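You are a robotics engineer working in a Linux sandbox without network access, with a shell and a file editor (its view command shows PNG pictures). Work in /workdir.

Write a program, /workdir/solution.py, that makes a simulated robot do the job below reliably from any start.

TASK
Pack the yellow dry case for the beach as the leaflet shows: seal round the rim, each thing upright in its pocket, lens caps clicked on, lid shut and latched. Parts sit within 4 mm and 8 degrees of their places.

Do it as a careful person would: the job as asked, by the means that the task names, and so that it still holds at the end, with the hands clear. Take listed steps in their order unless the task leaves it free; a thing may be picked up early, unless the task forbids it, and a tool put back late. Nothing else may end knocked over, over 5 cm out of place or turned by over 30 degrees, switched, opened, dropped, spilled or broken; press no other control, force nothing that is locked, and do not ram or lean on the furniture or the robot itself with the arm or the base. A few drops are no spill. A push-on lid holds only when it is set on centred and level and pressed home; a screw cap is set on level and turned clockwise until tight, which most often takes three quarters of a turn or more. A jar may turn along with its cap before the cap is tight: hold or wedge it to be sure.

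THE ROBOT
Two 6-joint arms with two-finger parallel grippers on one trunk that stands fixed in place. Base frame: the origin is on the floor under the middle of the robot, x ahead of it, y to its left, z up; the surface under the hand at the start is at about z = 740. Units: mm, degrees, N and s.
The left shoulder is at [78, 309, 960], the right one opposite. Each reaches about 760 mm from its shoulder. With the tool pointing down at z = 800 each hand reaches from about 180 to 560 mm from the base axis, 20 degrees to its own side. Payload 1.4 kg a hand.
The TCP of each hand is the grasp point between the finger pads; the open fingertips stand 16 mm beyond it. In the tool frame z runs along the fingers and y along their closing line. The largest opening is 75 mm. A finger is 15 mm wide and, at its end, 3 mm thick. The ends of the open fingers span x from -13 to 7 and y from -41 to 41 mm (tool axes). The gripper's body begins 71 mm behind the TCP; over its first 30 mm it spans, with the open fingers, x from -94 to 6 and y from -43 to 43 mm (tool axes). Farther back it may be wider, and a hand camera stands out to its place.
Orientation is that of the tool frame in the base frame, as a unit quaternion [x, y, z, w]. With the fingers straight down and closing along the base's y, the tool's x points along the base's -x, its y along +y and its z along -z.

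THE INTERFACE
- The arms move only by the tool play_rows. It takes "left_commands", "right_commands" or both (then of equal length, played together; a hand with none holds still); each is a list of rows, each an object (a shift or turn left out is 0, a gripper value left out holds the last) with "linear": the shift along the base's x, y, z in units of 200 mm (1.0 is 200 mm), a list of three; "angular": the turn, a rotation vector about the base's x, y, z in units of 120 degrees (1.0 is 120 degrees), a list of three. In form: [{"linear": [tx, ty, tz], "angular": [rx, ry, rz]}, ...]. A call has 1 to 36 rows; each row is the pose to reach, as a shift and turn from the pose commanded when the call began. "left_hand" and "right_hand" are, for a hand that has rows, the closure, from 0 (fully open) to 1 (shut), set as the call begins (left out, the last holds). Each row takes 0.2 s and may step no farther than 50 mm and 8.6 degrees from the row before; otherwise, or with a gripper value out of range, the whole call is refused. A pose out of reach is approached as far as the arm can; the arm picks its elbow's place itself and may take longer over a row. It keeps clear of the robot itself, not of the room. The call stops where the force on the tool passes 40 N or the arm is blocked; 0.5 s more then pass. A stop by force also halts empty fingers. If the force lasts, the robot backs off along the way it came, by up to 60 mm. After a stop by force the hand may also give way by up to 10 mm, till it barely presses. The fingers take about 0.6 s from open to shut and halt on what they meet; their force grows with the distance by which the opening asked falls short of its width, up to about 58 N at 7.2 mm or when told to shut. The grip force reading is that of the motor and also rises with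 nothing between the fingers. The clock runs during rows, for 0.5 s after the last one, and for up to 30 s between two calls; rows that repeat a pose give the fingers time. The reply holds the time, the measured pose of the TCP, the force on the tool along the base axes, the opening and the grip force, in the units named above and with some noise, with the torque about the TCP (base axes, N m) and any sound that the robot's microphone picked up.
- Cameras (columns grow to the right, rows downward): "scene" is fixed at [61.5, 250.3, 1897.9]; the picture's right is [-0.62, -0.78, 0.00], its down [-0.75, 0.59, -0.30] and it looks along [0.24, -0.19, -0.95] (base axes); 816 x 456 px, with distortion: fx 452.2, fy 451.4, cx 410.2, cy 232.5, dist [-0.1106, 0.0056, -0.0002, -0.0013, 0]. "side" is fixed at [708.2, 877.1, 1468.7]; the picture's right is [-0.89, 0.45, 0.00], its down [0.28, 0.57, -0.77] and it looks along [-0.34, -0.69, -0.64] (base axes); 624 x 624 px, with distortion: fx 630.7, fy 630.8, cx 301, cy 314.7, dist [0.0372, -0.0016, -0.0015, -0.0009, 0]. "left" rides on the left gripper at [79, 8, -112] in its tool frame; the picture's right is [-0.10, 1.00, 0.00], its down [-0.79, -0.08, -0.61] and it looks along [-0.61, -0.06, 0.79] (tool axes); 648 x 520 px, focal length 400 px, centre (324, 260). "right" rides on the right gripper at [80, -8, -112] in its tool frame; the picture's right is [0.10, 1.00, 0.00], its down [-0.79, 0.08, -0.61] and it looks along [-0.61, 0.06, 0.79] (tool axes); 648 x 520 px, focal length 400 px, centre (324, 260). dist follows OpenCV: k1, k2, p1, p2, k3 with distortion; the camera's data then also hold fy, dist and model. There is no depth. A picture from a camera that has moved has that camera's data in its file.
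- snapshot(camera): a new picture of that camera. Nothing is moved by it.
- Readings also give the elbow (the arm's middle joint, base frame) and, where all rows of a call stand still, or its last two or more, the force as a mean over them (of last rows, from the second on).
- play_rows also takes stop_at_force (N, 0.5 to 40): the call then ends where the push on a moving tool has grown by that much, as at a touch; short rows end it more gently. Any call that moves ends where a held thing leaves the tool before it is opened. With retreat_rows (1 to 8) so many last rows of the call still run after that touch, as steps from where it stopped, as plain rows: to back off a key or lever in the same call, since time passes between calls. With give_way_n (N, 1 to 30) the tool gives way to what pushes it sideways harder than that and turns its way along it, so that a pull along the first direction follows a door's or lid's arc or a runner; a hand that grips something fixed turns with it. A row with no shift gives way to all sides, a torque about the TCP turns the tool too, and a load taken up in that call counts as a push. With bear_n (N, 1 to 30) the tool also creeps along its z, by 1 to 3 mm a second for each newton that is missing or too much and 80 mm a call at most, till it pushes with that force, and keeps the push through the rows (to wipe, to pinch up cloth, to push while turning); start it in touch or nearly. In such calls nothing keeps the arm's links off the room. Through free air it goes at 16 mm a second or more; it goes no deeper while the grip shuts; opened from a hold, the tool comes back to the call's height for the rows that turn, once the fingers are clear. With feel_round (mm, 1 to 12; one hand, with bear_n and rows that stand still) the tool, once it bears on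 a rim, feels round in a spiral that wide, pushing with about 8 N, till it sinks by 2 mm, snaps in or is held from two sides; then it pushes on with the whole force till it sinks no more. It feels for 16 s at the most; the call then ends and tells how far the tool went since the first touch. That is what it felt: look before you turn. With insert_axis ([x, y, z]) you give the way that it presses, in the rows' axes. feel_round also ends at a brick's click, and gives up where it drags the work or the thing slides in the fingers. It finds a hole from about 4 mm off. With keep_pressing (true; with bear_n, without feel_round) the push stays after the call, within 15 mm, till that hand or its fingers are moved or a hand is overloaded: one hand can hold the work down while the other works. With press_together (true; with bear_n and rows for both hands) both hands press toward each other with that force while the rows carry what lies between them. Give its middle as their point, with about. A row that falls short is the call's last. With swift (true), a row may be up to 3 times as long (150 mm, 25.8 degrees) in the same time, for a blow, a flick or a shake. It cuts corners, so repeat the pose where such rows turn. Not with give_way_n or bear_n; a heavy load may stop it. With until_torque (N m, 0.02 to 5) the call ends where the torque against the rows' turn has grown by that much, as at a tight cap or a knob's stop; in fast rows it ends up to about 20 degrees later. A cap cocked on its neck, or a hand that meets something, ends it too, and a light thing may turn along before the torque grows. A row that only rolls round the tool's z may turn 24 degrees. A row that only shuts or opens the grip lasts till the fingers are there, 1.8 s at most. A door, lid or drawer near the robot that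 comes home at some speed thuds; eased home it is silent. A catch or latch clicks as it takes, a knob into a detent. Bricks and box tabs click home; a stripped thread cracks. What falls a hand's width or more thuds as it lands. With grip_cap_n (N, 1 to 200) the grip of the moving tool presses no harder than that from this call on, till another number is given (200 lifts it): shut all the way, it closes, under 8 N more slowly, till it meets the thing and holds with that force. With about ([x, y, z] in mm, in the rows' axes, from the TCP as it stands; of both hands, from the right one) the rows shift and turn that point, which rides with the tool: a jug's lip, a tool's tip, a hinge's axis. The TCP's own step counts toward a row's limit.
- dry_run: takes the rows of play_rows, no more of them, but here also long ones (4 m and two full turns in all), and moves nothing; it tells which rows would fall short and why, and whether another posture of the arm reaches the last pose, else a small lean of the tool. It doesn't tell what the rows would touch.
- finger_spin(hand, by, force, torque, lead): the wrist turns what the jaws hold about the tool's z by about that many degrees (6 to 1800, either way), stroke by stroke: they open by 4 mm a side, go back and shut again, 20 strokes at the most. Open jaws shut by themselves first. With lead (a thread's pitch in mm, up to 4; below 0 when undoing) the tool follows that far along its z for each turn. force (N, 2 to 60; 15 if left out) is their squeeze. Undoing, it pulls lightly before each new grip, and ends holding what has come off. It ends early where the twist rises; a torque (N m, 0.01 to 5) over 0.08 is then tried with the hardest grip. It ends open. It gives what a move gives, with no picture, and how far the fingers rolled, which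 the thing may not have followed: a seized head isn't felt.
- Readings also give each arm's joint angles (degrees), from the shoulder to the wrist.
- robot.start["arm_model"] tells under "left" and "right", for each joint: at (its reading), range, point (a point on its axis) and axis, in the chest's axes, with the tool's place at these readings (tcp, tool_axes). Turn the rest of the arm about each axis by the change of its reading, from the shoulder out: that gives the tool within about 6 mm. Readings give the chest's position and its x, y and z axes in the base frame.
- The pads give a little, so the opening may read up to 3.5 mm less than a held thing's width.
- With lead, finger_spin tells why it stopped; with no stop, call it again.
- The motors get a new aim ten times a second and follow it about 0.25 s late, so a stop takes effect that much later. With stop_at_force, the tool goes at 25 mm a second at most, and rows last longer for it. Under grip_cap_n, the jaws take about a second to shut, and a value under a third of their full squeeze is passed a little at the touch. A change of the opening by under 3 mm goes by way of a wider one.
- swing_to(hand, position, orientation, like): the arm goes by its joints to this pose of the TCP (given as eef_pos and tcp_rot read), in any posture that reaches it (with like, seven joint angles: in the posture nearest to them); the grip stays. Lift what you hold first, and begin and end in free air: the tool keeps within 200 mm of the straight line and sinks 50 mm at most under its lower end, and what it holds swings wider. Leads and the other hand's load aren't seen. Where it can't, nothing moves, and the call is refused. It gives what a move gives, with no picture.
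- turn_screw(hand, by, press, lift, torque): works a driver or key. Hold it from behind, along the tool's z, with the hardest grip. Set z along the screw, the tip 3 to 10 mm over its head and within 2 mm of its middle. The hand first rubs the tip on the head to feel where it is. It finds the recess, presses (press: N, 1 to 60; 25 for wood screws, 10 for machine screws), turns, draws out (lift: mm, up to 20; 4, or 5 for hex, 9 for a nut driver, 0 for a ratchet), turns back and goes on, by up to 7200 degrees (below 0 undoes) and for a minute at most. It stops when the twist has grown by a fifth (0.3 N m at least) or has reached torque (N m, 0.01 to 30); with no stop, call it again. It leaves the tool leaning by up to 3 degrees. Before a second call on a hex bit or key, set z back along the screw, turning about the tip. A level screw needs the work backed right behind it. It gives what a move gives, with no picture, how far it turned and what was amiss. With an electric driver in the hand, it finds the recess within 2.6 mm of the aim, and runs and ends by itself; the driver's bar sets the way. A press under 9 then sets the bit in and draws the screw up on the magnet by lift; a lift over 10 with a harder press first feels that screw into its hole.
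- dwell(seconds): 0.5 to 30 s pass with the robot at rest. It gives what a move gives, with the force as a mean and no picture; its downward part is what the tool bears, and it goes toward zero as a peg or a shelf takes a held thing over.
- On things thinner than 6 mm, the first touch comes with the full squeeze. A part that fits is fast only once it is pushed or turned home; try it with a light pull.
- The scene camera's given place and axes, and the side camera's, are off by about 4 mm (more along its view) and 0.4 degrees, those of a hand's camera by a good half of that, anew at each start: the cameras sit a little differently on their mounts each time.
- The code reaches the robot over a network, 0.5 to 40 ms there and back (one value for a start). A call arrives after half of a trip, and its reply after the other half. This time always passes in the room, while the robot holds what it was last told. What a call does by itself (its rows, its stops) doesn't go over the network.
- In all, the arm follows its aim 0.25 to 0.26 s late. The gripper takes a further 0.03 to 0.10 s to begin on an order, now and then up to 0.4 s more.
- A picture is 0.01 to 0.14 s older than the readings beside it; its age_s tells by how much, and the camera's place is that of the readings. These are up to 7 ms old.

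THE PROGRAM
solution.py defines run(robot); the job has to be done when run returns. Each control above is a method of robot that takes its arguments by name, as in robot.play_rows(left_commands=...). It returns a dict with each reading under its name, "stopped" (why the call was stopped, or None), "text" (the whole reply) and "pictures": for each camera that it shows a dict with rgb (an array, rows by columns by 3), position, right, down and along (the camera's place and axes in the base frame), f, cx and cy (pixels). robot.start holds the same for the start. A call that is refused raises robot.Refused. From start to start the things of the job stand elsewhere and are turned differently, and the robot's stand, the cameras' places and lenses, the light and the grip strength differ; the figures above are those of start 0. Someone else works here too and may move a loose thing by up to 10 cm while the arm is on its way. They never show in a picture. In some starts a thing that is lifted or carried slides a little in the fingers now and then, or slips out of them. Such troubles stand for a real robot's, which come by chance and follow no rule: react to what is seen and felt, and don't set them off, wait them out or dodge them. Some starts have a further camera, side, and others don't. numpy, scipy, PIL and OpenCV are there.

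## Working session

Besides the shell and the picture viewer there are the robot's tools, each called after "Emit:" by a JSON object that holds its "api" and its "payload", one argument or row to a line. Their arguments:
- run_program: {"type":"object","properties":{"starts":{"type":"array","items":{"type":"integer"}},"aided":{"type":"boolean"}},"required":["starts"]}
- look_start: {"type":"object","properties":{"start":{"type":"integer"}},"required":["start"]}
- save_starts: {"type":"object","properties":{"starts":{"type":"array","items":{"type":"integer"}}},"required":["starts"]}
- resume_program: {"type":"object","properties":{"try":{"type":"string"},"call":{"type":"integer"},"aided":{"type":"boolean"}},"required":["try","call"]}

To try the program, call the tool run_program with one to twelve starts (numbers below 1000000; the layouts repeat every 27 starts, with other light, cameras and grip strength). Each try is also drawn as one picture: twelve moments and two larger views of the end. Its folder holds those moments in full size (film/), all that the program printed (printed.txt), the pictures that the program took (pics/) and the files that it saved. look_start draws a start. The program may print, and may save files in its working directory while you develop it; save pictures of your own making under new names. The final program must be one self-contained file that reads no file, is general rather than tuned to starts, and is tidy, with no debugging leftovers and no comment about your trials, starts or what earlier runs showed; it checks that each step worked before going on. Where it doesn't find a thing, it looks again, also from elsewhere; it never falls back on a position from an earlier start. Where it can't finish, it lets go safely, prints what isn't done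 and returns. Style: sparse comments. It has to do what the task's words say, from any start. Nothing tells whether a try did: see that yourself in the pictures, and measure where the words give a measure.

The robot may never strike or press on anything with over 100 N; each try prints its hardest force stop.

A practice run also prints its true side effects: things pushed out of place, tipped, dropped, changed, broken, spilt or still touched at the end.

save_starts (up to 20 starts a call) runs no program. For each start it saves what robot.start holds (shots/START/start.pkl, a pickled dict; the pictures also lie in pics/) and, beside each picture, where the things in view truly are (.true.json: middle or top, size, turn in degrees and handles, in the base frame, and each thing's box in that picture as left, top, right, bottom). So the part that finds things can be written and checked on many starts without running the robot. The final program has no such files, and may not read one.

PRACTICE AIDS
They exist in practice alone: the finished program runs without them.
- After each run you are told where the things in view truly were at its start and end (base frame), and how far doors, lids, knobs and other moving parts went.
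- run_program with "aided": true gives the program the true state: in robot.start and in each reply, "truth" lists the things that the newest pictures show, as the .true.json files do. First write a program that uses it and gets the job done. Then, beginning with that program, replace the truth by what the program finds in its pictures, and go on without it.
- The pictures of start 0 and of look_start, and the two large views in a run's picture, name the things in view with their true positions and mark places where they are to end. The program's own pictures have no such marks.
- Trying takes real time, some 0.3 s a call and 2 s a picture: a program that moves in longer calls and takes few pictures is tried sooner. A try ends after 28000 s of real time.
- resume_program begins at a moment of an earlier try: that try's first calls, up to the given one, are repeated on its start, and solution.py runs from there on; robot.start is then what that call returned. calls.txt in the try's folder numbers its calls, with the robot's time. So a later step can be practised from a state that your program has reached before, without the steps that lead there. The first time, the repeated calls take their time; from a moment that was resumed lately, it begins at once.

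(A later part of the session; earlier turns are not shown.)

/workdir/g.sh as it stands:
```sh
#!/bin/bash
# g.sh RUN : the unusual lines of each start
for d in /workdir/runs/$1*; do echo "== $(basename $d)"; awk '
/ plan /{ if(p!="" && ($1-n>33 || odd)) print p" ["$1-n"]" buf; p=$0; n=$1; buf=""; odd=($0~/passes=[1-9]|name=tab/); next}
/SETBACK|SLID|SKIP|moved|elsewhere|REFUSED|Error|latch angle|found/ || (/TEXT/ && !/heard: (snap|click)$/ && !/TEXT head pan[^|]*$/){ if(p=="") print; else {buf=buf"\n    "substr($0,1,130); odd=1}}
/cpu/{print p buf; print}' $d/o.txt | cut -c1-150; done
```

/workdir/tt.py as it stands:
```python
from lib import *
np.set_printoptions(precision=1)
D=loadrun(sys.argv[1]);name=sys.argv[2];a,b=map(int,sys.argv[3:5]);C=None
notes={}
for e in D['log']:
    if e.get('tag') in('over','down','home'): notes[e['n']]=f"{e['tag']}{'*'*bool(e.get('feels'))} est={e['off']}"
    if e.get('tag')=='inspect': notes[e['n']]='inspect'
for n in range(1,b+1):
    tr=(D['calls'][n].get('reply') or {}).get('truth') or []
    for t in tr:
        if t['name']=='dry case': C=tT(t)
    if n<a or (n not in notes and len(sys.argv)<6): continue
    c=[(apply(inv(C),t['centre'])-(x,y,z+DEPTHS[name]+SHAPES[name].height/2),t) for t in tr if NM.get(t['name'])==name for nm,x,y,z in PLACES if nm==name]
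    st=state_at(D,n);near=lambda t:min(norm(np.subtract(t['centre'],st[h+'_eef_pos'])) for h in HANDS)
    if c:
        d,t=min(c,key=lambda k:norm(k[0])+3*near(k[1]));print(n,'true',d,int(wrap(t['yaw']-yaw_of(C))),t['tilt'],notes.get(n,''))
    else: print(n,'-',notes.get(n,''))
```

```bash
cd /workdir && head -c 29000 src/f_world.py
```

```text
# ---------------------------------------------------------------- what is where

@lru_cache
def rim_points(name):
    a, b, height = SHAPES[name].size / (2, 2, 1)
    if name == "seal":
        rims = [rectangle_edges((0, 0), half, 0, GREY, spacing, 0) for half, spacing in (((136, 93), 12), ((a, 8), 400))]
    elif SHAPES[name].is_round:
        rims = [circle_edges((0, 0), a, z, GREY, 12) for z in (0, height)]
    else:
        rims = [rectangle_edges((0, 0), (a, b), z, GREY, min(12, 2 * a), 0) for z in (0, height)]
    return np.vstack(rims)[:, :3]


class Thing:
    def __init__(self, name, T):
        self.name, self.T, self.shape = name, T, SHAPES[name]
        self.is_sure, self.may_be_upended, self.failed_grips, self.origin = T is not None, False, [], np.zeros(2)

    @property
    def centre(self):
        return apply(self.T, (0, 0, self.shape.height / 2))

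    @property
    def foot(self):
        return np.r_[self.centre[:2], self.balls(self.T)[:, 2].min()]

    def is_alike(self, T, U):
        return norm(Thing(self.name, T).centre - Thing(self.name, U).centre) < 10 and T[:3, 2] @ U[:3, 2] > 0.97

    def misgivings(self, poses):
        """A cost for tool poses that are turned much like one that failed."""
        return sum(2 * np.exp(3 * ((poses * T)[..., :3, :3].sum((-1, -2)) - 3)) for T in self.failed_grips)

    def solids(self, margin=0.0):
        if self.name == "seal":
            return [Solid(self.T @ shift(*at), (-a, -b, 0), (a, b, 12), margin=margin) for a, b, at in SEAL_BARS]
        a, b, height = self.shape.size / (2, 2, 1)
        return [Solid(self.T, (-a, -b, 0), (a, b, height), self.shape.is_round, margin)]

    def balls(self, T):
        """Points on the thing's edges if it stood at T, as balls."""
        points = apply(T, rim_points(self.name))
        return np.c_[points, np.zeros(len(points))]


def lid_solids(T):
    return [Solid(T, (-134, -91, LID_TOP - 4), (134, 91, LID_TOP)), Solid(T, (-22, -111, 48), (22, -90, 56)),
            *[Solid(T @ shift(side * LATCH_X), (-15, -101, 48), (15, -90, 54)) for side in (-1, 1)],
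            *[Solid(T @ shift(*at), (1 - a, 1 - b, 47), (a - 1, b - 1, LID_TOP - 2)) for a, b, at in SEAL_BARS[:4]]]


def latch_solids(T):
    return [Solid(T, (-15, -8, 0), (15, -2, 56)), Solid(T, (-15, -8, 0), (15, 5, 40))]


def tray_solids(T):
    (a, b), (c, d) = LIP, LIP_OUTER
    solids = [Solid(T, (-BODY[0], -BODY[1], 0), (*BODY, FOAM_Z)), Solid(T, (-100, 96, 20), (100, 108, 54))]
    for S in (T, T @ rot(2, 180)):
        solids += [Solid(S, (a, -d, 0), (c, d, LIP_Z)), Solid(S, (-c, b, 0), (c, d, LIP_Z))]
    return solids + [Solid(T @ shift(side * LATCH_X), (-22, -108, 12), (22, -94, 30)) for side in (-1, 1)]


def fine_grain(view, thing):
    return min(max(thing.shape.size.max() / 36, norm(thing.centre - view.eye) / 220), 4)


class World:
    """Keeps the places of everything, and calibrates the arms by what they see."""

    def __init__(self, robot):
        self.robot, self.state = robot, dict(robot.start)
        self.arms = [Arm(robot, hand, self.state) for hand in HANDS]
        self.case = self.leaflet = self.scene = None
        self.scene_error = np.eye(4)
        self.loose, self.filled = [], []
        self.lid, self.latches = LID_OPEN, {-1: LATCH_OPEN, 1: LATCH_OPEN}
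        self.wall_y, self.front_x, self.stand_leeway = -520.0, 150, 36
        self.covariance = np.diag(np.square(ERROR_SPREAD * 2 + [7, 7, 0.6]))

    # ---- obstacles

    def other(self, arm):
        return self.arms[arm is self.arms[0]]

    def packed(self):
        return [Thing(name, self.case @ shift(x, y, z)) for name, x, y, z in self.filled]

    def room_solids(self):
        base = np.eye(4)
        solids = [Solid(base, (-999, -1500, 0), (1500, 1500, TABLE_Z)),
                  Solid(base, (-200, -420, 793), (161, 420, 853), margin=4), Solid(base, (-70, -40, 0), (10, 40, 1400)),
                  Solid(base, (-999, -1500, 0), (1500, self.wall_y, 1400))]
        if self.leaflet is not None:
            solids.append(Solid(self.leaflet @ LEAFLET_LEAN, (-212, 0, 0), (212, 4, 298), margin=10))
        return solids

    def case_solids(self, lid=True, latches=(-1, 1)):
        if self.case is None:
            return []
        solids = tray_solids(self.case) + [s for thing in self.packed() for s in thing.solids()]
        solids += [s for side in latches for s in latch_solids(self.case @ latch_frame(side, self.latches[side]))]
        return solids + lid_solids(self.case @ lid_frame(self.lid)) * lid

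    def fixtures(self, but=(), **parts):
        """Everything that stands about, except the given things."""
        return self.room_solids() + self.case_solids(**parts) + [
            s for thing in self.loose if thing not in but for s in thing.solids(1.5 * (thing.name != "stand"))]

    def solids(self, arm=None, but=(), **parts):
        """The same with the other arm."""
        return self.fixtures(but, **parts) + [
            s for a in self.arms if a is not arm for s in a.solids(a.pose)]

    def shelves(self):
        """The bodies of the case and the stand, each with the height and colour of its top."""
        stands = [(thing.solids()[0], TABLE_Z + thing.shape.height, WOOD) for thing in self.loose if thing.name == "stand"]
        return [(tray_solids(self.case)[0], TABLE_Z + FOAM_Z, FOAM)] + stands

    def surface(self, point):
        """Height and colour of what is under a point."""
        below = np.r_[point[:2], TABLE_Z + 9]
        return next((top for body, *top in self.shelves() if body.distance(below) < 0), (TABLE_Z, GREY))

    def ground(self, thing):
        return GREY if thing.shape.is_large else self.surface(thing.centre)[1]

    def above_shelves(self, solids):
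        return [s for s in solids if all(s.distance(body.T[:3, 3]) > -8.5 for body, _, _ in self.shelves())]

    def sunk(self, thing):
        """How deep the thing's foot stands in a slot or pocket."""
        return 0 if thing.shape.is_large else max(self.surface(thing.centre)[0] - max(thing.foot[2], TABLE_Z), 0)

    def stands_free(self, thing):
        return thing.foot[2] < TABLE_Z + 6 and lean_of(thing.T) < 20 and not self.sunk(thing)

    def riders(self, stand):
        return [t for t in self.loose if stand.name == "stand" and t is not stand and self.surface(t.centre)[1] == WOOD]

    def bedded(self, name, T, most=5):
        """The pose laid flat on what is under it; None if that is too much of a change."""
        thing, up = Thing(name, T), T[2, :3]
        up = up * ((1, 1, 0) if thing.shape.is_round and abs(up[2]) < 0.7 else abs(up) == abs(up).max())
        thing.T = shift(*thing.centre) @ exp6(np.r_[0, 0, 0, np.cross(T[:3, :3] @ up, UP) / RAD]) @ shift(*-thing.centre) @ T
        B = shift(z=(TABLE_Z if thing.shape.is_large else self.surface(thing.centre)[0]) - thing.foot[2]) @ thing.T
        return B if abs(thing.balls(B) - thing.balls(T)).max() < most else None

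    def screens(self, arm=None, but=()):
        """What blocks the view; the lid is clear."""
        return self.solids(arm, but, lid=False)[1:]

    # ---- calibration

    def correct(self, arm, view, fit):
        """Kalman update of the joint errors and the case's place. Gives the case's pose as this view shows it."""
        seen = arm.mount @ inv(view.T) @ fit.T
        x = prior = np.r_[self.arms[0].errors, self.arms[1].errors, self.case[:2, 3], yaw_of(self.case)]
        own = slice(0, 12) if arm is self.arms[0] else slice(12, 24)

        def misfit(x):
            return log6(inv(flat(*x[24:])) @ arm.true(view.read, x[own]) @ seen)

        noise = 3 * fit.covariance + np.diag(np.square([1.1, 1.1, 0.9, 0.2, 0.2, 0.2]))
        P = self.covariance + np.diag(np.square(([0.015] * 6 + [0] * 6) * 2 + [0.15, 0.15, 0.05]))
        for k in range(3):
            r = misfit(x)
            H = np.array([misfit(x + 0.01 * e) - r for e in np.eye(len(x))]).T * 100
            if k == 0 and r @ np.linalg.solve(H @ P @ H.T + noise, r) > 45:
                NOTE("case moved", r=r)
                P += np.diag(np.square([0] * 24 + [50, 50, 20]))
            K = P @ H.T @ inv(H @ P @ H.T + noise)
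            x = prior - K @ (r + H @ (prior - x))
        self.covariance = P - K @ H @ P
        self.arms[0].errors, self.arms[1].errors, self.case = x[:12], x[12:24], flat(*x[24:])
        view.T = arm.true(view.read) @ arm.mount
        return arm.true(view.read) @ seen

    def fit_mount(self, arm, view):
        fit = Fit([finger_source(view, arm.opening)], np.eye(4), (1.4, 1.4, 2.5, 0.2, 0.2, 0.2), arm.mount)
        if fit.quality > 0.5:
            arm.mount = inv(fit.T) @ arm.mount
        return fit.quality > 0.5

    def fit_case(self, view, extra=(), but=(), doubt=1.0):
        """Edge fit of the case, widening the search if need be; None if it is not seen."""
        things = self.loose + self.packed() * bool(self.lid)
        screens = [s for thing in things if thing not in but for s in thing.solids()] + list(extra)
        source = case_source(view, self.filled, screens + self.room_solids()[1:2], not self.lid)
        spread = np.array([1.5, 1.5, 1.2, 0.3, 0.3, 0.5])
        fit = Fit([source], self.case, spread * doubt)
        if fit.quality < 0.62:
            turns = rot(2, yaw_of(self.case) + np.arange(-24, 25, 3))
            starts = [self.case]
            for _, T in search(view, CASE, self.case[:2, 3], 125, turns, 4, screens)[:1]:
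                # Either the case has shifted, or the camera points another way than is read.
                a, b = (apply(C, (0, 0, FOAM_Z)) - view.eye for C in (self.case, T))
                swivel = exp6(np.r_[0, 0, 0, np.cross(a, b) / (a @ b) / RAD]) @ rot(2, yaw_of(inv(self.case) @ T))
                starts += [T, shift(*view.eye) @ swivel @ shift(*-view.eye) @ self.case][:2 if doubt > 3 else 1]
            wide = [Fit([source], T, spread * [3, 3, doubt, doubt, doubt, 3]) for T in starts]
            fit = max([fit] + [f for f in wide if f.count > 70], key=lambda f: f.quality + 0.08 * (f is fit))
        NOTE("case", fit=fit, d=log6(inv(self.case) @ fit.T))
        return fit if fit.quality > 0.5 and fit.count > 30 else None

    def follow_case(self, arm, view, thing):
        """If the thing is at the case, sets the view so that it shows the case just where it is reckoned to be."""
        if self.shelves()[0][0].distance(thing.centre) < 60:
            fit = self.fit_case(view, but=[thing], doubt=1.5)
            if fit:
                seen = self.correct(arm, view, fit)
                view.T = self.case @ inv(seen) @ view.T

    def view_case(self, point, arm=None):
        """Takes a fresh fix of the case, looking at a point of it. Gives the view and the case's pose in it."""
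        views = []
        for distance in (270, 310, 350):
            arm, view = self.look_at(apply(self.case, point), distance, (), views, arm)
            views.append(view)
            fit = self.fit_case(view, doubt=1.5)
            if fit:
                return view, self.correct(arm, view, fit)
        raise Setback("the %s case is not to be seen" % ("open" if self.lid else "shut"))

    def calibrate(self, arm):
        """Looks at the case from postures that differ as much as possible."""
        if not self.fit_mount(arm, arm.view_of(self.robot.start["pictures"][arm.hand])):
            self.fit_mount(arm, arm.look())
        used, good = [], 0
        while good < 5:
            if len(used) == 10:
                raise Setback("the %s camera does not find the case" % arm.hand)
            distance, room = ((340, 50), (290, 40), (250, 30))[min(good, 2)]
            poses = self.vantages(arm, apply(self.case, (0, 0, FOAM_Z)), (distance, distance + 60), room)
            q = ik(arm.base, poses) * [3, 2, 2, 1.5, 1.5, 1]
            k = norm(q[:, None] - used, axis=2).min(1).argmax() if used else 0
            used.append(q[k])
            arm.travel(poses[k], self.solids(arm), 75, pace=40 if good else 18)
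            view = arm.look()
            fit = self.fit_case(view, doubt=(6, 3.5, 2.5, 2, 2)[good])
            if fit:
                self.correct(arm, view, fit)
                good += 1

    # ---- looking

    def vantages(self, arm, point, distances, room=20, but=(), steepest=42):
        """Clear poses whose camera looks at the point, the most downward views first."""
        eye, ray = arm.mount[:3, 3], arm.mount[:3, :3] @ (0, -0.28, 0.96)
        away = point - arm.base[:3, 3]
        heading = np.arctan2(away[1], away[0]) / RAD
        yaw, lean, side = np.mgrid[-100:101:20, -15:61:7.5, -20:21:20].reshape(3, -1)
        turns = rot(2, heading) @ rot(1, -lean) @ rot(0, side) @ rot(2, yaw) @ rot(1, 180)
        poses = np.vstack([shift(*point) @ turns @ shift(*-(eye + d * ray)) for d in distances])
        slant = np.arccos(-poses[:, 2, :3] @ ray) / RAD
        keep = (arm.slack(poses) > 7) & (slant < steepest)
        poses = poses[keep][np.argsort(slant[keep] + 0.12 * abs(ik(arm.base, poses[keep])[:, 5]))]
        poses = poses[arm.room(poses, 75, self.solids(arm), enough=room + 1.0) > room]
        eyes = (poses @ arm.mount)[:, :3, 3]
        walls = [solid_planes(s, 6) for s in self.solids(arm, but)[1:] if s.distance(point) > 12]
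        open_view = ~hidden(eyes, point, walls)
        if not open_view.any() and steepest < 60:
            return self.vantages(arm, point, [*distances, max(distances) + 80], room, but, steepest + 10)
        if not len(poses):
            raise Setback("nowhere to look from")
        return poses[open_view] if open_view.any() else poses

    def park(self, arm, turn=0):
        if norm(gap(arm.pose, arm.park_pose(turn))) > 25:
            arm.travel(arm.park_pose(turn), self.solids(arm))

    def make_way(self, arm, T):
        """Turns the other arm away if it is near where this one is to work."""
        other = self.other(arm)
        if arm.room(T, 75, other.solids(other.pose), enough=80.0)[0] < 80:
            self.park(other, PARK_TURNS[-1])

    def view_scene(self, rank=0):
        """A picture from above, with the arms where they hide least (or second least, and so on)."""
        x, y = np.mgrid[200:720:25, -450:700:25].reshape(2, -1)
        eye = np.array(self.robot.start["pictures"]["scene"]["position"])
        for arm in self.arms:
            def cover(turn):
                bodies = [solid_planes(s) for s in arm.solids(arm.park_pose(turn))]
                return hidden(np.c_[x, y, TABLE_Z + 0 * x], eye, bodies).sum()
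            self.park(arm, sorted(PARK_TURNS, key=cover)[rank % 3])
        picture = self.robot.snapshot(camera="scene")["pictures"]["scene"]
        return View(picture, self.scene_error @ camera_pose(picture))

    def find_furniture(self):
        sightings = []
        for attempt in range(3):
            view, screens = self.view_scene(-attempt), self.screens()
            sightings += [(fit, view, screens) for fit in case_fits(view, screens)]
            self.leaflet = leaflet_pose(view, screens) if self.leaflet is None else self.leaflet
            if self.leaflet is not None and any(fit.quality > 0.55 for fit, _, _ in sightings):
                break
        if not sightings:
            raise Setback("the case is not to be seen")
        fit, self.scene, screens = max(sightings, key=lambda s: s[0].quality)
        self.case = fit.T
        self.front_x = table_front(self.scene, screens + self.case_solids())

    def screens_near(self, thing, radius, arm):
        but = [thing] + [rider for rider in self.riders(thing) if rider.name == "phone"]
        screens = [s for s in self.screens(arm, but) if s.distance(thing.centre) < radius + 330]
        return screens if self.sunk(thing) > 4 else [s for s in screens if s.distance(thing.foot) > 4]

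    def fit_thing(self, view, thing, T, screens, spread, pivot):
        """Edge fit by the thing's colours; where shade or clutter spoil that, by any edges, which counts for less."""
        fit = Fit([shape_source(view, thing.shape, screens, ground=self.ground(Thing(thing.name, T)))], T, spread, pivot)
        if fit.quality > 0.6:
            return fit
        plain = Fit([shape_source(view, thing.shape, screens, ground=None)], T, spread, pivot)
        plain.quality -= 0.15
        return max(fit, plain, key=lambda f: f.quality)

    def match(self, view, thing, radius, screens):
        """Merit and pose of the best match for the thing: as it was or, given a radius, upright on the table."""
        shape, sunk = thing.shape, self.sunk(thing) > 4
        grain = max(shape.size.max() / 90, norm(thing.centre - view.eye) / 170)
        bedded = self.bedded(thing.name, thing.T)
        if radius:
            found = search(view, shape, thing.foot[:2], radius, turns_for(shape, grain), grain, screens)
            found = [f for f in found if f[0] > 0.42 and self.is_vacant(thing, f[1])]
        else:
            was = Thing(thing.name, thing.T if bedded is None else bedded)
            found = search(view, shape, was.foot[:2], 10, [shift(*-was.foot) @ was.T], grain, screens, was.foot[2], self.ground(was))
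            found = [f for f in found[:2] if f[0] > 0.42]
            if not any(score > 0.6 for score, _ in found):
                found.append((0.55, was.T))

        def refined(T):
            tilts = (0.3, 0.3) if radius or bedded is not None else (5, 0.3) if sunk else (3, 3)
            spin = 0 if shape.is_round and abs(T[2, 2]) > 0.9 else 250 / shape.size.max()
            level = shift(*Thing(thing.name, T).foot) @ rot(2, yaw_of(T))
            return self.fit_thing(view, thing, T, screens, (2, 2, 1.2, *tilts, spin), level)

        fits = [(score + fit.quality, fit) for score, T in found[:3] for fit in [refined(T)]]
        merit, fit = max(fits, key=lambda f: f[0], default=(0, None))
        NOTE("spot", name=thing.name, radius=radius, merit=round(merit, 2), fit=fit)
        return (merit, fit.T) if fit and fit.quality > 0.45 else (0, None)

    def spot(self, view, thing, radius=0, arm=None, least=1.22):
        """The thing's pose in this view; None if it is not there, or if what is there may as well be another."""
        screens = self.screens_near(thing, radius, arm)
        merit, T = self.match(view, thing, radius, screens)
        if merit > least and radius and thing.name in LOOK_ALIKES:
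            rivals = [Thing(name, T) for name in LOOK_ALIKES if name != thing.name]
            least = max(self.match(view, rival, 0, screens)[0] for rival in rivals) + 0.1
        return T if merit > least else None

    def slot_of(self, thing):
        """The thing's pose in the stand's frame if it stands in a slot of its kind, or else None."""
        lies = inv(self.find("stand").T) @ thing.T
        for name, x, y in STAND_SLOTS:
            if name == thing.name and norm(lies[:2, 3] - (x, y)) < 25 and lean_of(lies) < 25 and self.sunk(thing) > 4:
                return flat(x, y, yaw_of(lies) - wrap(yaw_of(lies), 180), STAND_FLOOR_Z)
        return None

    def overlean(self, thing, poses):
        """How far pads at these poses lean the thing outward beyond its slot's play, which wedges it in the stand."""
        slot = self.slot_of(thing)
        if slot is None:
            return 0
        outward = self.find("stand").T[:3, 1] * slot[1, 3]
        lean = -np.arcsin(poses[..., 2, 1] * np.sign(poses[..., :3, 1] @ outward)) / RAD
        return np.maximum(lean - SLOT_PLAY[thing.name], 0)

    def spot_in_slot(self, view, thing, slot, arm):
        """Seen edge-on, a thing in the stand is placed by the stand; its own edges only tell how it leans."""
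        stand = self.find("stand")
        source, spread = shape_source(view, BARE_STAND, self.screens(arm, [stand])), np.array([3, 3, 1.5, 0.4, 0.4, 1.5])
        starts = [Fit([source], flat(*stand.T[:2, 3], yaw_of(stand.T)), spread * wide).T for wide in (1, (4, 4, 3, 1, 1, 2))]
        fit = max((Fit([source], T, spread) for T in starts), key=lambda f: f.quality)
        NOTE("slot", d=log6(inv(stand.T) @ fit.T), fit=fit)
        if fit.quality < 0.5:
            return None
        self.put(stand, fit.T)
        T, screens = fit.T @ slot, self.screens(arm, [thing])
        fits = [self.fit_thing(view, thing, T @ rot(0, lean), screens, (0.1, 0.7, 0.1, 4, 0.1, 0.5), T) for lean in (0, -10, 10)]
        fit = max(fits, key=lambda f: f.quality + 0.15 * (f is fits[0]))
        NOTE("spot", name=thing.name, fit=fit)
        return fit.T if fit.quality > 0.35 else None

    def likeness(self, view, thing, screens):
        """How much the picture looks like the thing, just where it is."""
        shape, foot = thing.shape, thing.foot
        found = search(view, shape, foot[:2], 3, [shift(*-foot) @ thing.T], fine_grain(view, thing), screens, foot[2],
                       self.ground(thing), by_edges=True)
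        return found[0][0] if found else 0.2

    def guesses(self, view, thing, radius, screens):
        """Poses for a thing that may lie any way up on the table, the stand or the case, the best first."""
        shape, point, grain = thing.shape, thing.centre, fine_grain(view, thing)
        found = []
        for z, ground in [(TABLE_Z, GREY)] + [top for body, *top in self.shelves() if body.distance(point) < radius]:
            above = screens if z == TABLE_Z else self.above_shelves(screens)
            found += [(score + 0.08 * (abs(rest[2, :3]).max() > 0.99), T) for rest in shape.tumbles(30)
                      for score, T in search(view, shape, point[:2], radius, turns_for(shape, grain, rest), grain, above, z, ground, by_edges=True)
                      if T[0, 3] > self.front_x and self.surface(Thing(thing.name, T).centre)[0] == z]
        return [T for _, T in sorted(found, key=lambda f: -f[0])[:10]]

    def weigh(self, view, thing, T, screens, eye, depth):
        """Refines a guessed pose, most freely along the ray from the eye; gives its merit and the new pose."""
        guess = Thing(thing.name, T)
        ray = guess.centre - eye
        pivot = shift(*guess.centre) @ rot(2, np.arctan2(ray[1], ray[0]) / RAD) @ rot(1, np.arccos(ray[2] / norm(ray)) / RAD)
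        screens = screens if self.surface(guess.centre)[0] == TABLE_Z else self.above_shelves(screens)
        fit = self.fit_thing(view, thing, T, screens, np.r_[2.3, 2.3, depth, np.full(3, min(400 / thing.shape.size[0], 6))], pivot)
        merit = self.likeness(view, Thing(thing.name, fit.T), screens) + fit.quality * min(fit.count / 30, 1)
        twins = [solid_planes(t.solids()[0]) for t in self.loose + self.packed() if t.name == thing.name and t is not thing]
        points = (thing.balls(fit.T)[:, :3] + Thing(thing.name, fit.T).centre) / 2
        borrowed = hidden(1.3 * points - 0.3 * view.eye, view.eye, twins).mean()
        return merit - self.oddness(thing, fit.T) - 0.3 * borrowed, fit.T

    def spot_fallen(self, view, thing, radius, arm, hints=()):
        """The pose of a thing that may lie anyhow, tested and ranged by a second view; None if it is not there."""
        screens = [s for s in self.screens(arm, [thing]) if s.distance(thing.centre) < radius + 330]
        poses = self.guesses(view, thing, radius, screens) + [T for T in hints if norm(T[:2, 3] - thing.centre[:2]) < radius]
        firsts = sorted((self.weigh(view, thing, T, screens, view.eye, 5) for T in poses), key=lambda f: -f[0])
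        firsts = [(merit, T) for k, (merit, T) in enumerate(firsts)
                  if merit > 0.8 and (k < 5 or any(thing.is_alike(T, hint) for hint in hints))]
        NOTE("guess", name=thing.name, merits=np.array([100 * f[0] for f in firsts]))
        if not firsts:
            return None
        second = self.look_at(Thing(thing.name, firsts[0][1]).centre, 250, [thing], [view], arm)[1]
        self.follow_case(arm, second, thing)
        both = [(first + merit, T) for first, guess in firsts for merit, T in [self.weigh(second, thing, guess, screens, view.eye, 10)]]
        both = [(merit + 0.3 * any(thing.is_alike(T, hint) for hint in hints), T) for merit, T in both]
        merit, T = max(both, key=lambda f: f[0])
        laid = self.bedded(thing.name, T, 18)
        if laid is not None:
            (leaning, _), (lying, laid) = (self.match(second, Thing(thing.name, pose), 0, screens) for pose in (T, laid))
            T = laid if lying > max(leaning - 0.15, 1) else T
        bedded = self.bedded(thing.name, T)
        NOTE("fallen", name=thing.name, merits=np.array([100 * f[0] for f in both]), at=Thing(thing.name, T).centre, up=T[2, :3], bedded=bedded is not None)
        return None if merit < 2.2 else T if bedded is None else bedded

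    def oddness(self, thing, T):
        """What speaks against a pose: it leans, stands on its head, hangs in the air, or runs into something solid."""
        hollows = [Thing(name, self.case @ shift(x, y, z)) for name, x, y, z in set(POCKETS) - set(self.filled)]
        hollows += [Thing(name, self.find("stand").T @ shift(x, y, STAND_FLOOR_Z)) for name, x, y in STAND_SLOTS]
        balls, solids = thing.balls(T), self.fixtures([thing])
        outside = clearance(balls[:, None], [hollow.solids()[0] for hollow in hollows]) > 4
        room = clearance(balls[:, None], solids)
        misfit = max(room.min() - 6, -room[outside].min(initial=0) - 6, 0)
        return min(misfit / 20, 0.4) + 0.15 * (outside.all() and self.bedded(thing.name, T) is None) + 0.1 * (T[2, 2] < -0.5)

    def is_vacant(self, thing, T):
        """Whether the thing could stand at T without running into another."""
        but = [t for t in self.loose if t is thing or not t.is_sure] + self.riders(thing)
        balls = thing.balls(T)
        if thing.name != "seal":
            plan = np.vstack([balls, balls.mean(0)]) * (1, 1, 0, 0)
            balls = np.vstack([plan + (0, 0, TABLE_Z + z, 0) for z in (7, min(thing.shape.height, 35))])
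        return T[0, 3] > self.front_x and clearance(balls[None], self.fixtures(but, lid=False)[4:])[0] > -5

    def find(self, name):
        return next((thing for thing in self.loose if thing.name == name), None)

    def put(self, thing, T):
        """Takes note of a new pose; what stands in the stand goes with it."""
        for rider in self.riders(thing):
            rider.T = T @ inv(thing.T) @ rider.T
        thing.T, thing.is_sure = T, True
        self.wall_y = min(self.wall_y, T[1, 3] - 235)

    def check_others(self, view, arm, but=None):
        """Follows the things that stand in plain view, in case one has been moved."""
        for thing in self.loose:
            ray = thing.centre - view.eye
            if thing is but or not self.stands_free(thing) or norm(ray) > 480 or ray[2] > -0.5 * norm(ray):
                continue
            if view.sees(thing.balls(thing.T)[:, :3] + UP, self.screens(arm, [thing] + self.riders(thing))).mean() > 0.8:
                for radius in (0, 115) if thing.is_sure else (25,):
                    T = self.spot(view, thing, radius, arm)
                    if T is not None:
                        self.put(thing, flat(*T[:2, 3], yaw_of(T)))
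                        break

    def look_at(self, point, distance, but=(), earlier=(), arm=None):
        """A picture of the point from another side than the earlier ones; a thing is looked at aslant."""
        arm = arm or min(self.arms, key=lambda a: norm(point - a.base[:3, 3]))
        self.park(self.other(arm))
        poses = self.vantages(arm, point, (distance, distance + 50), but=but)
        eyes = (poses @ arm.mount)[:, :2, 3]
        apart = np.minimum(0.6 * distance, 2 * norm(eyes - point[:2], axis=1) + distance * (not but))
        for view in earlier:
            apart = np.minimum(apart, norm(eyes - view.eye[:2], axis=1))
        arm.travel(poses[apart.argmax()], self.solids(arm), 75)
        return arm, arm.look()

    def leads(self, view, thing):
        """Likely upright poses of the thing anywhere on the table in the scene picture."""
        shape, grain = thing.shape, 5 if thing.shape.is_large else 3.2
        screens = self.screens(but=[t for t in self.loose if t is thing or not t.is_sure] + self.riders(thing))
        found = sweep(view, shape, (self.front_x, -560), (860, 920), 370, turns_for(shape, grain), grain, screens)
        return [f for f in found[:10] if self.is_vacant(thing, f[1])]

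    def changes(self, thing):
        """Places where the scene picture has changed by about the thing's size, the likeliest first."""
        before, now = self.scene, self.view_scene()
        old, new = (cv2.GaussianBlur(view.tones, (0, 0), 0.8) for view in (before, now))
        change = np.maximum(new - cv2.dilate(old, None), cv2.erode(old, None) - new).max(2)
        x, y = np.mgrid[self.front_x - 20:900:4, -620:960:4]
        points = np.dstack([x, y, TABLE_Z + 15 + 0 * x])
        for body, z, _ in self.shelves():
            points[body.distance(points) < 0, 2] = z + 12
        seen = now.sees(points.reshape(-1, 3), self.solids()[len(self.fixtures()):]).reshape(x.shape
```

```bash
cd /workdir && tail -c 5800 src/f_world.py; ./g.sh 035_start59 | tail -50
```

```text
(points) < 0, 2] = z + 12
        seen = now.sees(points.reshape(-1, 3), self.solids()[len(self.fixtures()):]).reshape(x.shape)
        change = np.clip(View.sample(change, now.project(points)) / 0.12 - 0.5, 0, 1) * seen
        change = cv2.GaussianBlur(change, (0, 0), thing.shape.size.max() / 10)
        peaks = (change >= cv2.dilate(change, np.ones((15, 15)))) & (change > max(0.25 * change.max(), 0.02))
        odds = change[peaks] / (1 + 3 * (norm(points[peaks, :2] - thing.origin, axis=1) < 15))
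        NOTE("changes", at=points[peaks][np.argsort(-odds)[:4], :2].tolist(), odds=np.sort(100 * odds)[::-1][:4])
        return points[peaks][np.argsort(-odds)[:3]]

    def blind_spots(self, count):
        """Middles of the largest patches near the things that the scene camera does not see."""
        x, y = np.mgrid[self.front_x + 40:760:20, -500:850:20].reshape(2, -1)
        points = np.c_[x, y, TABLE_Z + 8 + 0 * x]
        points = points[clearance(np.c_[points, 0 * x][:, None], self.fixtures()[1:]) > 20]
        points = points[~self.scene.sees(points, self.screens())]
        weight = sum(np.exp(-norm(points - thing.centre, axis=1) / 100) for thing in self.loose) + np.full(len(points), 0.02)
        near, spots = norm(points[:, None] - points, axis=2) < 110, []
        while len(spots) < count and weight.any():
            k = (near @ weight).argmax()
            spots.append(points[k])
            weight[near[k]] = 0
        return spots

    def likely_places(self, thing):
        """Points to look for a thing at, each with a radius: where the scene camera suggests, and at last everywhere."""
        last = [] if thing.T is None else [(thing.centre, 125)]
        if thing.is_sure:
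            changes = [(point, 25 + 0.4 * thing.shape.size.max()) for point in self.changes(thing)]
            yield from changes + last + changes + [(apply(self.case, (0, 0, FOAM_Z)), 140)]
        yield from ((T[:3, 3], 70) for score, T in self.leads(self.view_scene(), thing)[:4] if score > 0.55)
        yield from last + [(point, 130) for point in self.blind_spots(3)]
        yield from ((T[:3, 3], 70) for _, T in self.leads(self.view_scene(-1), thing)[:3])
        yield from (((x, y, TABLE_Z), 130) for x in range(self.front_x + 90, 760, 190) for y in range(-420, 800, 200))

    def seek(self, thing, hints=()):
        """Finds a thing that is not where it was thought to be; the hints are poses that it may well have."""
        last, views, stands = thing.T, [], thing.name == "stand" or not thing.is_sure
        riders = [(rider, inv(last) @ rider.T) for rider in self.riders(thing)]
        self.loose = [t for t in self.loose if t not in dict(riders)]
        for point, radius in self.likely_places(thing):
            thing.T = flat(*point[:2], 0, max(point[2] - thing.shape.height / 2, TABLE_Z))
            with suppress(Setback):
                arm, view = self.look_at(thing.centre, 400 if thing.name == "seal" else 290, [thing], views)
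                views.append(view)
                self.follow_case(arm, view, thing)
                T = self.spot(view, thing, radius, arm, 1.3 if stands else 1.6)
                if T is None and not stands:
                    T = self.spot_fallen(view, thing, radius, arm, hints)
                    T = self.spot(view, thing, radius, arm, 1.3) if T is None else T
                if T is not None:
                    self.put(thing, T)
                    thing.may_be_upended |= lean_of(T) > 40
                    for rider, seat in riders:
                        rider.T = T @ seat
                        self.loose.append(rider)
                    self.check_others(view, arm, thing)
                    return
        raise Setback("the %s is not to be found" % thing.name)

    def place_roughly(self):
        """Shares out the scene picture's best matches among the things; gives those that got none."""
        names = ["stand"] + [place[0] for place in PLACES if SHAPES[place[0]].turn != 360]
        found = sorted(((score + (name in names[:2]), name, T) for name in set(names)
                        for score, T in self.leads(self.scene, Thing(name, None))), key=lambda f: -f[0])
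        for _, name, T in found:
            if name in names and self.is_vacant(Thing(name, T), T):
                names.remove(name)
                self.loose.append(Thing(name, T))
        return [Thing(name, None) for name in names]

    def survey(self):
        self.find_furniture()
        unplaced, before = self.place_roughly(), self.case
        for arm in self.arms:
            self.park(self.other(arm))
            self.calibrate(arm)
        self.scene_error = self.case @ inv(before)
        if self.leaflet is not None:
            self.leaflet = self.scene_error @ self.leaflet
        for thing in self.loose:
            thing.T, thing.is_sure = self.scene_error @ thing.T, False
        doubtful = sorted(self.loose, key=lambda t: (t.name != "stand", t.T[1, 3]))
        for thing in doubtful:
            if not thing.is_sure:
                arm, view = self.look_at(thing.centre, 400 if thing.name == "seal" else 330, [thing])
                T = self.spot(view, thing, 25, arm)
                if T is not None:
                    self.put(thing, flat(*T[:2, 3], yaw_of(T)))
                    self.fill_stand(thing)
                self.check_others(view, arm, thing)
        self.loose = [thing for thing in self.loose if thing.is_sure]
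        for thing in [t for t in doubtful if not t.is_sure] + unplaced:
            self.seek(thing)
            self.loose.append(thing)
            self.fill_stand(thing)

    def fill_stand(self, thing):
        if thing.name == "stand":
            self.loose += [Thing(name, thing.T @ shift(x, y, STAND_FLOOR_Z)) for name, x, y in STAND_SLOTS]
== 035_start59
45 plan name=seal hand=left cost=1.1 passes=0 tilt=15 [35]
104 plan name=macro lens hand=left cost=0.0 passes=0 tilt=0 [24]
    112 SETBACK why=the macro lens is not in the fingers
    113 TEXT stopped in row 1 (left hand): the held thing left the tool; the commanded pose is now the measured one
128 plan name=macro lens hand=left cost=5.2 passes=1 tilt=105 [46]
    148 TEXT stopped in row 5 (right hand): the arm was blocked; the commanded pose is now the measured one
    150 TEXT stopped in row 5 (right hand): the arm was blocked; the commanded pose is now the measured one
174 plan name=large cap hand=left cost=0.8 passes=0 tilt=5 [28]
    195 TEXT the left tool went since the first touch: [-1.3, 1.6, -4.9] | heard: snap | stopped in row 3 (left hand): it sank and bea
202 plan name=small cap hand=left cost=0.8 passes=0 tilt=5 [32]
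    225 TEXT the left tool went since the first touch: [0.9, 2.1, -5.8] | stopped in row 3 (left hand): it sank and bears again, or is
262 plan name=phone hand=right cost=2.7 passes=0 tilt=45 [29]
    274 TEXT stopped in row 7 (right hand): the held thing left the tool; the commanded pose is now the measured one
    275 SETBACK why=the right arm was stopped on its way: stopped in row 7 (right hand): the held thing left the tool; the commanded p
291 plan name=phone hand=right cost=8.4 passes=1 tilt=90 [85]
    330 TEXT the left tool went since the first touch: [-2.9, -0.9, 0.8]
    346 TEXT the left tool went since the first touch: [2.9, 2.3, -6.3]
    364 TEXT the left tool went since the first touch: [-1.7, -0.3, -4.3]
431 plan name=battery hand=right cost=1.0 passes=0 tilt=20 [25]
    442 SLID name=battery q=0.81/118
510 plan name=card hand=right cost=0.3 passes=0 tilt=15 [87]
    533 TEXT the right tool went since the first touch: [0.4, -0.2, 0.4]
    548 TEXT the right tool went since the first touch: [0.2, -0.3, 0.1]
    561 TEXT the right tool went since the first touch: [0.2, -0.4, 0.4]
    577 TEXT the right tool went since the first touch: [0.4, -0.7, 0.3]
626 plan name=lid hand=left end=0 yaw=90 tilts=[60. 40.] [24]
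    650 case moved r=[-2.5 -3.6 -11. -0.3 0.4 -0.1]
650 plan name=latch hand=right end=0 yaw=-90 tilts=[-20. -25.]
    653 TEXT right hand out of reach, approached as far as the arm can: row 2 (row 2: the arm would meet the robot's body; short by 4.
    664 SETBACK why=the shut case is not to be seen
665 cpu 94
```

```bash
cd /workdir && awk '$1>=262 && $1<=378' runs/035_start59/o.txt | cut -c1-190; python3 - 035_start59 phone 315 376 < tt.py
```

```text
262 plan name=phone hand=right cost=2.7 passes=0 tilt=45
265 slot d=[-7.1 -0.1 -0. -0.3 0.3 0.9] q=0.83/114
265 spot name=phone q=0.69/78
269 at grip miss=[0.6 -0.2 0.7 0.2 0.1 0.1]
270 gripped width=8.7 slid=[-0.7 -0. -0.4 -0. -0.2 0. ] force=51.1
273 held name=phone kept=0.96 slid=0.91 d=[0. -0.1 -0.9 0.1 -0. -0.1] wide=[-0.6 4.1 2.8] q=0.94/93
274 TEXT stopped in row 7 (right hand): the held thing left the tool; the commanded pose is now the measured one
275 SETBACK why=the right arm was stopped on its way: stopped in row 7 (right hand): the held thing left the tool; the commanded pose is now the measured one
278 ck 
281 changes at=[[603.0, -160.0]] odds=[8.7]
285 spot name=phone radius=77.80000000000001 merit=0
285 guess name=phone merits=[155.2 153.8 122.3 117.5 112.7 84.3]
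287 spot name=phone radius=0 merit=1.62 q=0.78/144
287 spot name=phone radius=0 merit=1.62 q=0.78/144
287 fallen name=phone merits=[307.7 313.1 152.1 226.9 132.9 156.8] at=[606.2 -160.1 763.2] up=[0. 1. 0.] bedded=True
287 spot name=stand radius=0 merit=1.12 q=0.48/231
287 spot name=stand radius=115 merit=1.12 q=0.48/231
287 spot name=canister radius=0 merit=1.73 q=0.89/52
291 plan name=phone hand=right cost=8.4 passes=1 tilt=90
294 spot name=phone radius=0 merit=1.55 q=0.74/125
294 spot name=stand radius=0 merit=0.96 q=0.36/249
294 spot name=stand radius=115 merit=0.96 q=0.37/249
298 at grip miss=[0.2 -0.3 0.8 -0.1 -0. -0.1]
299 gripped width=65.4 slid=[-0.1 -0. -0.8 0. 0.1 0. ] force=50.5
302 held name=phone kept=0.86 slid=0.87 d=[-0.2 0.1 0.1 0.1 -0.3 0.2] wide=[-0.2 0.1 -0.3] q=0.87/119
305 held name=phone kept=0.87 slid=0.89 d=[-0.2 0. 0.1 0.4 -0.3 0.4] wide=[0.1 -0.1 -0.3] q=0.85/238
308 meet name=phone d=[0.9 2. -0.1 -0.9 -0.2 0.5] q=0.92/81
312 at grip miss=[-0.5 -0.5 2.1 -0.1 0.1 -0.3]
313 gripped width=8.7 slid=[-1.7 0. -1. 0. -0.3 0. ] force=50.7
317 held name=phone kept=0.98 slid=0.98 d=[-1.2 0. 0.4 -0.1 0.1 -0. ] wide=[-1.5 0.8 -0. ] q=0.98/88
319 held name=phone kept=0.98 slid=0.99 d=[-0.9 0.1 -0.1 -0. 0.2 -0.1] wide=[-0.7 -0.3 0.2] q=0.94/174
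319 case d=[-0.8 1.1 -0. 0.1 0. 0.2] q=0.95/210
321 held name=phone kept=0.99 slid=0.99 d=[-0.6 0.1 -0.4 -0. 0.3 -0.1] wide=[-0.6 -0.3 0.3] q=0.95/264
321 case d=[-0.6 0.8 0.3 0.1 -0. 0.2] q=0.95/205
324 over off=[-1.6 -1.2 1.5 -0.1 0.1 -0.2] lead=[-0.2 -2. 3. -0.1 -0.4 0. ]
325 down feels=False off=[0.6 0.9 -1. 0.5 -0.4 -0.1] lead=[-1.7 -0.3 -4.1 0.3 0.2 0. ]
329 over off=[0.3 1.2 5.2 0.2 0.2 -0.1] lead=[-0.9 -0.5 0.4 -0.1 -0.2 0. ]
330 TEXT the left tool went since the first touch: [-2.9, -0.9, 0.8]
330 down feels=True off=[3.1 -0.1 -0.1 3.5 0.3 0.7] lead=[0. 0. 0. 0. 0. -0.]
334 held name=phone kept=0.97 slid=0.97 d=[-0.6 0.1 -0.2 -0.3 1.1 -0.1] wide=[-0.5 -0.3 1.2] q=0.97/88
334 case d=[-0.5 0.8 0.8 0.1 -0.1 0.1] q=0.96/250
337 held name=phone kept=0.9 slid=0.91 d=[-0.6 0.1 -0.2 -0.2 1.1 -0.1] wide=[-0.4 -0.5 1.2] q=0.94/178
337 case d=[-0.5 0.4 0.3 0.1 0. 0.1] q=0.96/201
340 over off=[-2. 0.1 2.8 0.1 -0.3 -0.1] lead=[2.5 -0.3 1.9 0.2 -0.7 0. ]
341 down feels=False off=[-1.3 1.1 -1. 0.4 -0.4 0.2] lead=[1.9 0.3 -3.9 0.3 -0.3 -0.2]
345 over off=[-3.7 -0.5 1.8 -0. 0. -0.2] lead=[2.9 -0. 1.9 0.1 -0.8 0.2]
346 TEXT the left tool went since the first touch: [2.9, 2.3, -6.3]
346 down feels=True off=[-10.5 1.8 -7.3 -1.4 4.1 -0. ] lead=[0. 0. 0. 0. 0. 0.]
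348 home off=[-6.5 0.8 -16.9 -1.5 3.1 0.1] lead=[0.9 2.9 -12.7 1.1 -0.1 -0.1]
352 held name=phone kept=0.77 slid=0.95 d=[2.9 0.2 1.9 0.2 3. -0.7] wide=[0. -1.5 10.4] q=0.76/91
352 case d=[0.5 0.3 1.1 0.1 0. -0. ] q=0.96/209
355 held name=phone kept=0.83 slid=0.95 d=[4. 0.3 2.5 0.4 3.7 -0.8] wide=[0.1 -1.6 10.3] q=0.82/180
355 case d=[-0.6 0.1 0.4 0. 0. 0.1] q=0.96/203
358 over off=[2.8 0.9 4. 0.1 -0.2 0.2] lead=[-1.3 1.2 -1.6 0.4 0.2 -0.3]
359 down feels=False off=[5.1 2. -0.7 0.4 -1.1 0.2] lead=[-2.1 2.4 -6.4 1.4 0.5 -0.3]
363 over off=[1.7 0.4 3.4 0.1 0.4 -0.1] lead=[-1.9 0.5 -2.6 -0.2 0.3 -0.1]
364 TEXT the left tool went since the first touch: [-1.7, -0.3, -4.3]
364 down feels=True off=[-3.5 0.2 -19. 1.1 1.7 0.5] lead=[0. 0. 0. -0. 0. -0.]
366 home off=[-2. -0.4 -22.5 1. 0.9 0.6] lead=[0.4 0.5 -8.8 0.9 -0.2 -0. ]
370 case d=[-0.8 0.4 0.5 0. 0.1 0. ] q=0.91/336
370 inspect name=phone qs=[52.9 83.7 86.3] high=19.9 q=0.86/61
372 case d=[0.4 0.1 0.6 0. -0.1 0.1] q=0.94/324
372 inspect name=phone qs=[62.9 45.9 54.9] high=7.1 q=0.63/116
372 ck 
376 plan name=battery hand=left cost=0.3 passes=0 tilt=0
324 true [-1. -1.  0.] 0 180 over est=[-1.6 -1.2  1.5 -0.1  0.1 -0.2]
325 true [0. 1. 0.] 0 179 down est=[ 0.6  0.9 -1.   0.5 -0.4 -0.1]
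329 true [0. 2. 5.] 0 179 over est=[ 0.3  1.2  5.2  0.2  0.2 -0.1]
330 true [1. 1. 1.] 1 176 down* est=[ 3.1 -0.1 -0.1  3.5  0.3  0.7]
340 true [-2.  0.  2.] 0 180 over est=[-2.   0.1  2.8  0.1 -0.3 -0.1]
341 true [-1.  2.  0.] 0 180 down est=[-1.3  1.1 -1.   0.4 -0.4  0.2]
345 true [-3. -1.  1.] 0 179 over est=[-3.7 -0.5  1.8 -0.   0.  -0.2]
346 true [-8.  2. -7.] 0 173 down* est=[-10.5   1.8  -7.3  -1.4   4.1  -0. ]
348 true [ -6.   2. -12.] 0 169 home est=[ -6.5   0.8 -16.9  -1.5   3.1   0.1]
358 true [2. 1. 9.] 0 174 over est=[ 2.8  0.9  4.   0.1 -0.2  0.2]
359 true [3. 3. 6.] 0 175 down est=[ 5.1  2.  -0.7  0.4 -1.1  0.2]
363 true [0. 1. 9.] 0 173 over est=[ 1.7  0.4  3.4  0.1  0.4 -0.1]
364 true [ -1.  -1. -12.] 0 169 down* est=[ -3.5   0.2 -19.    1.1   1.7   0.5]
366 true [ -1.   0. -12.] 0 169 home est=[ -2.   -0.4 -22.5   1.    0.9   0.6]
370 true [ -1.   0. -12.] 1 169 inspect
372 true [ -1.   0. -12.] 1 169 inspect
```

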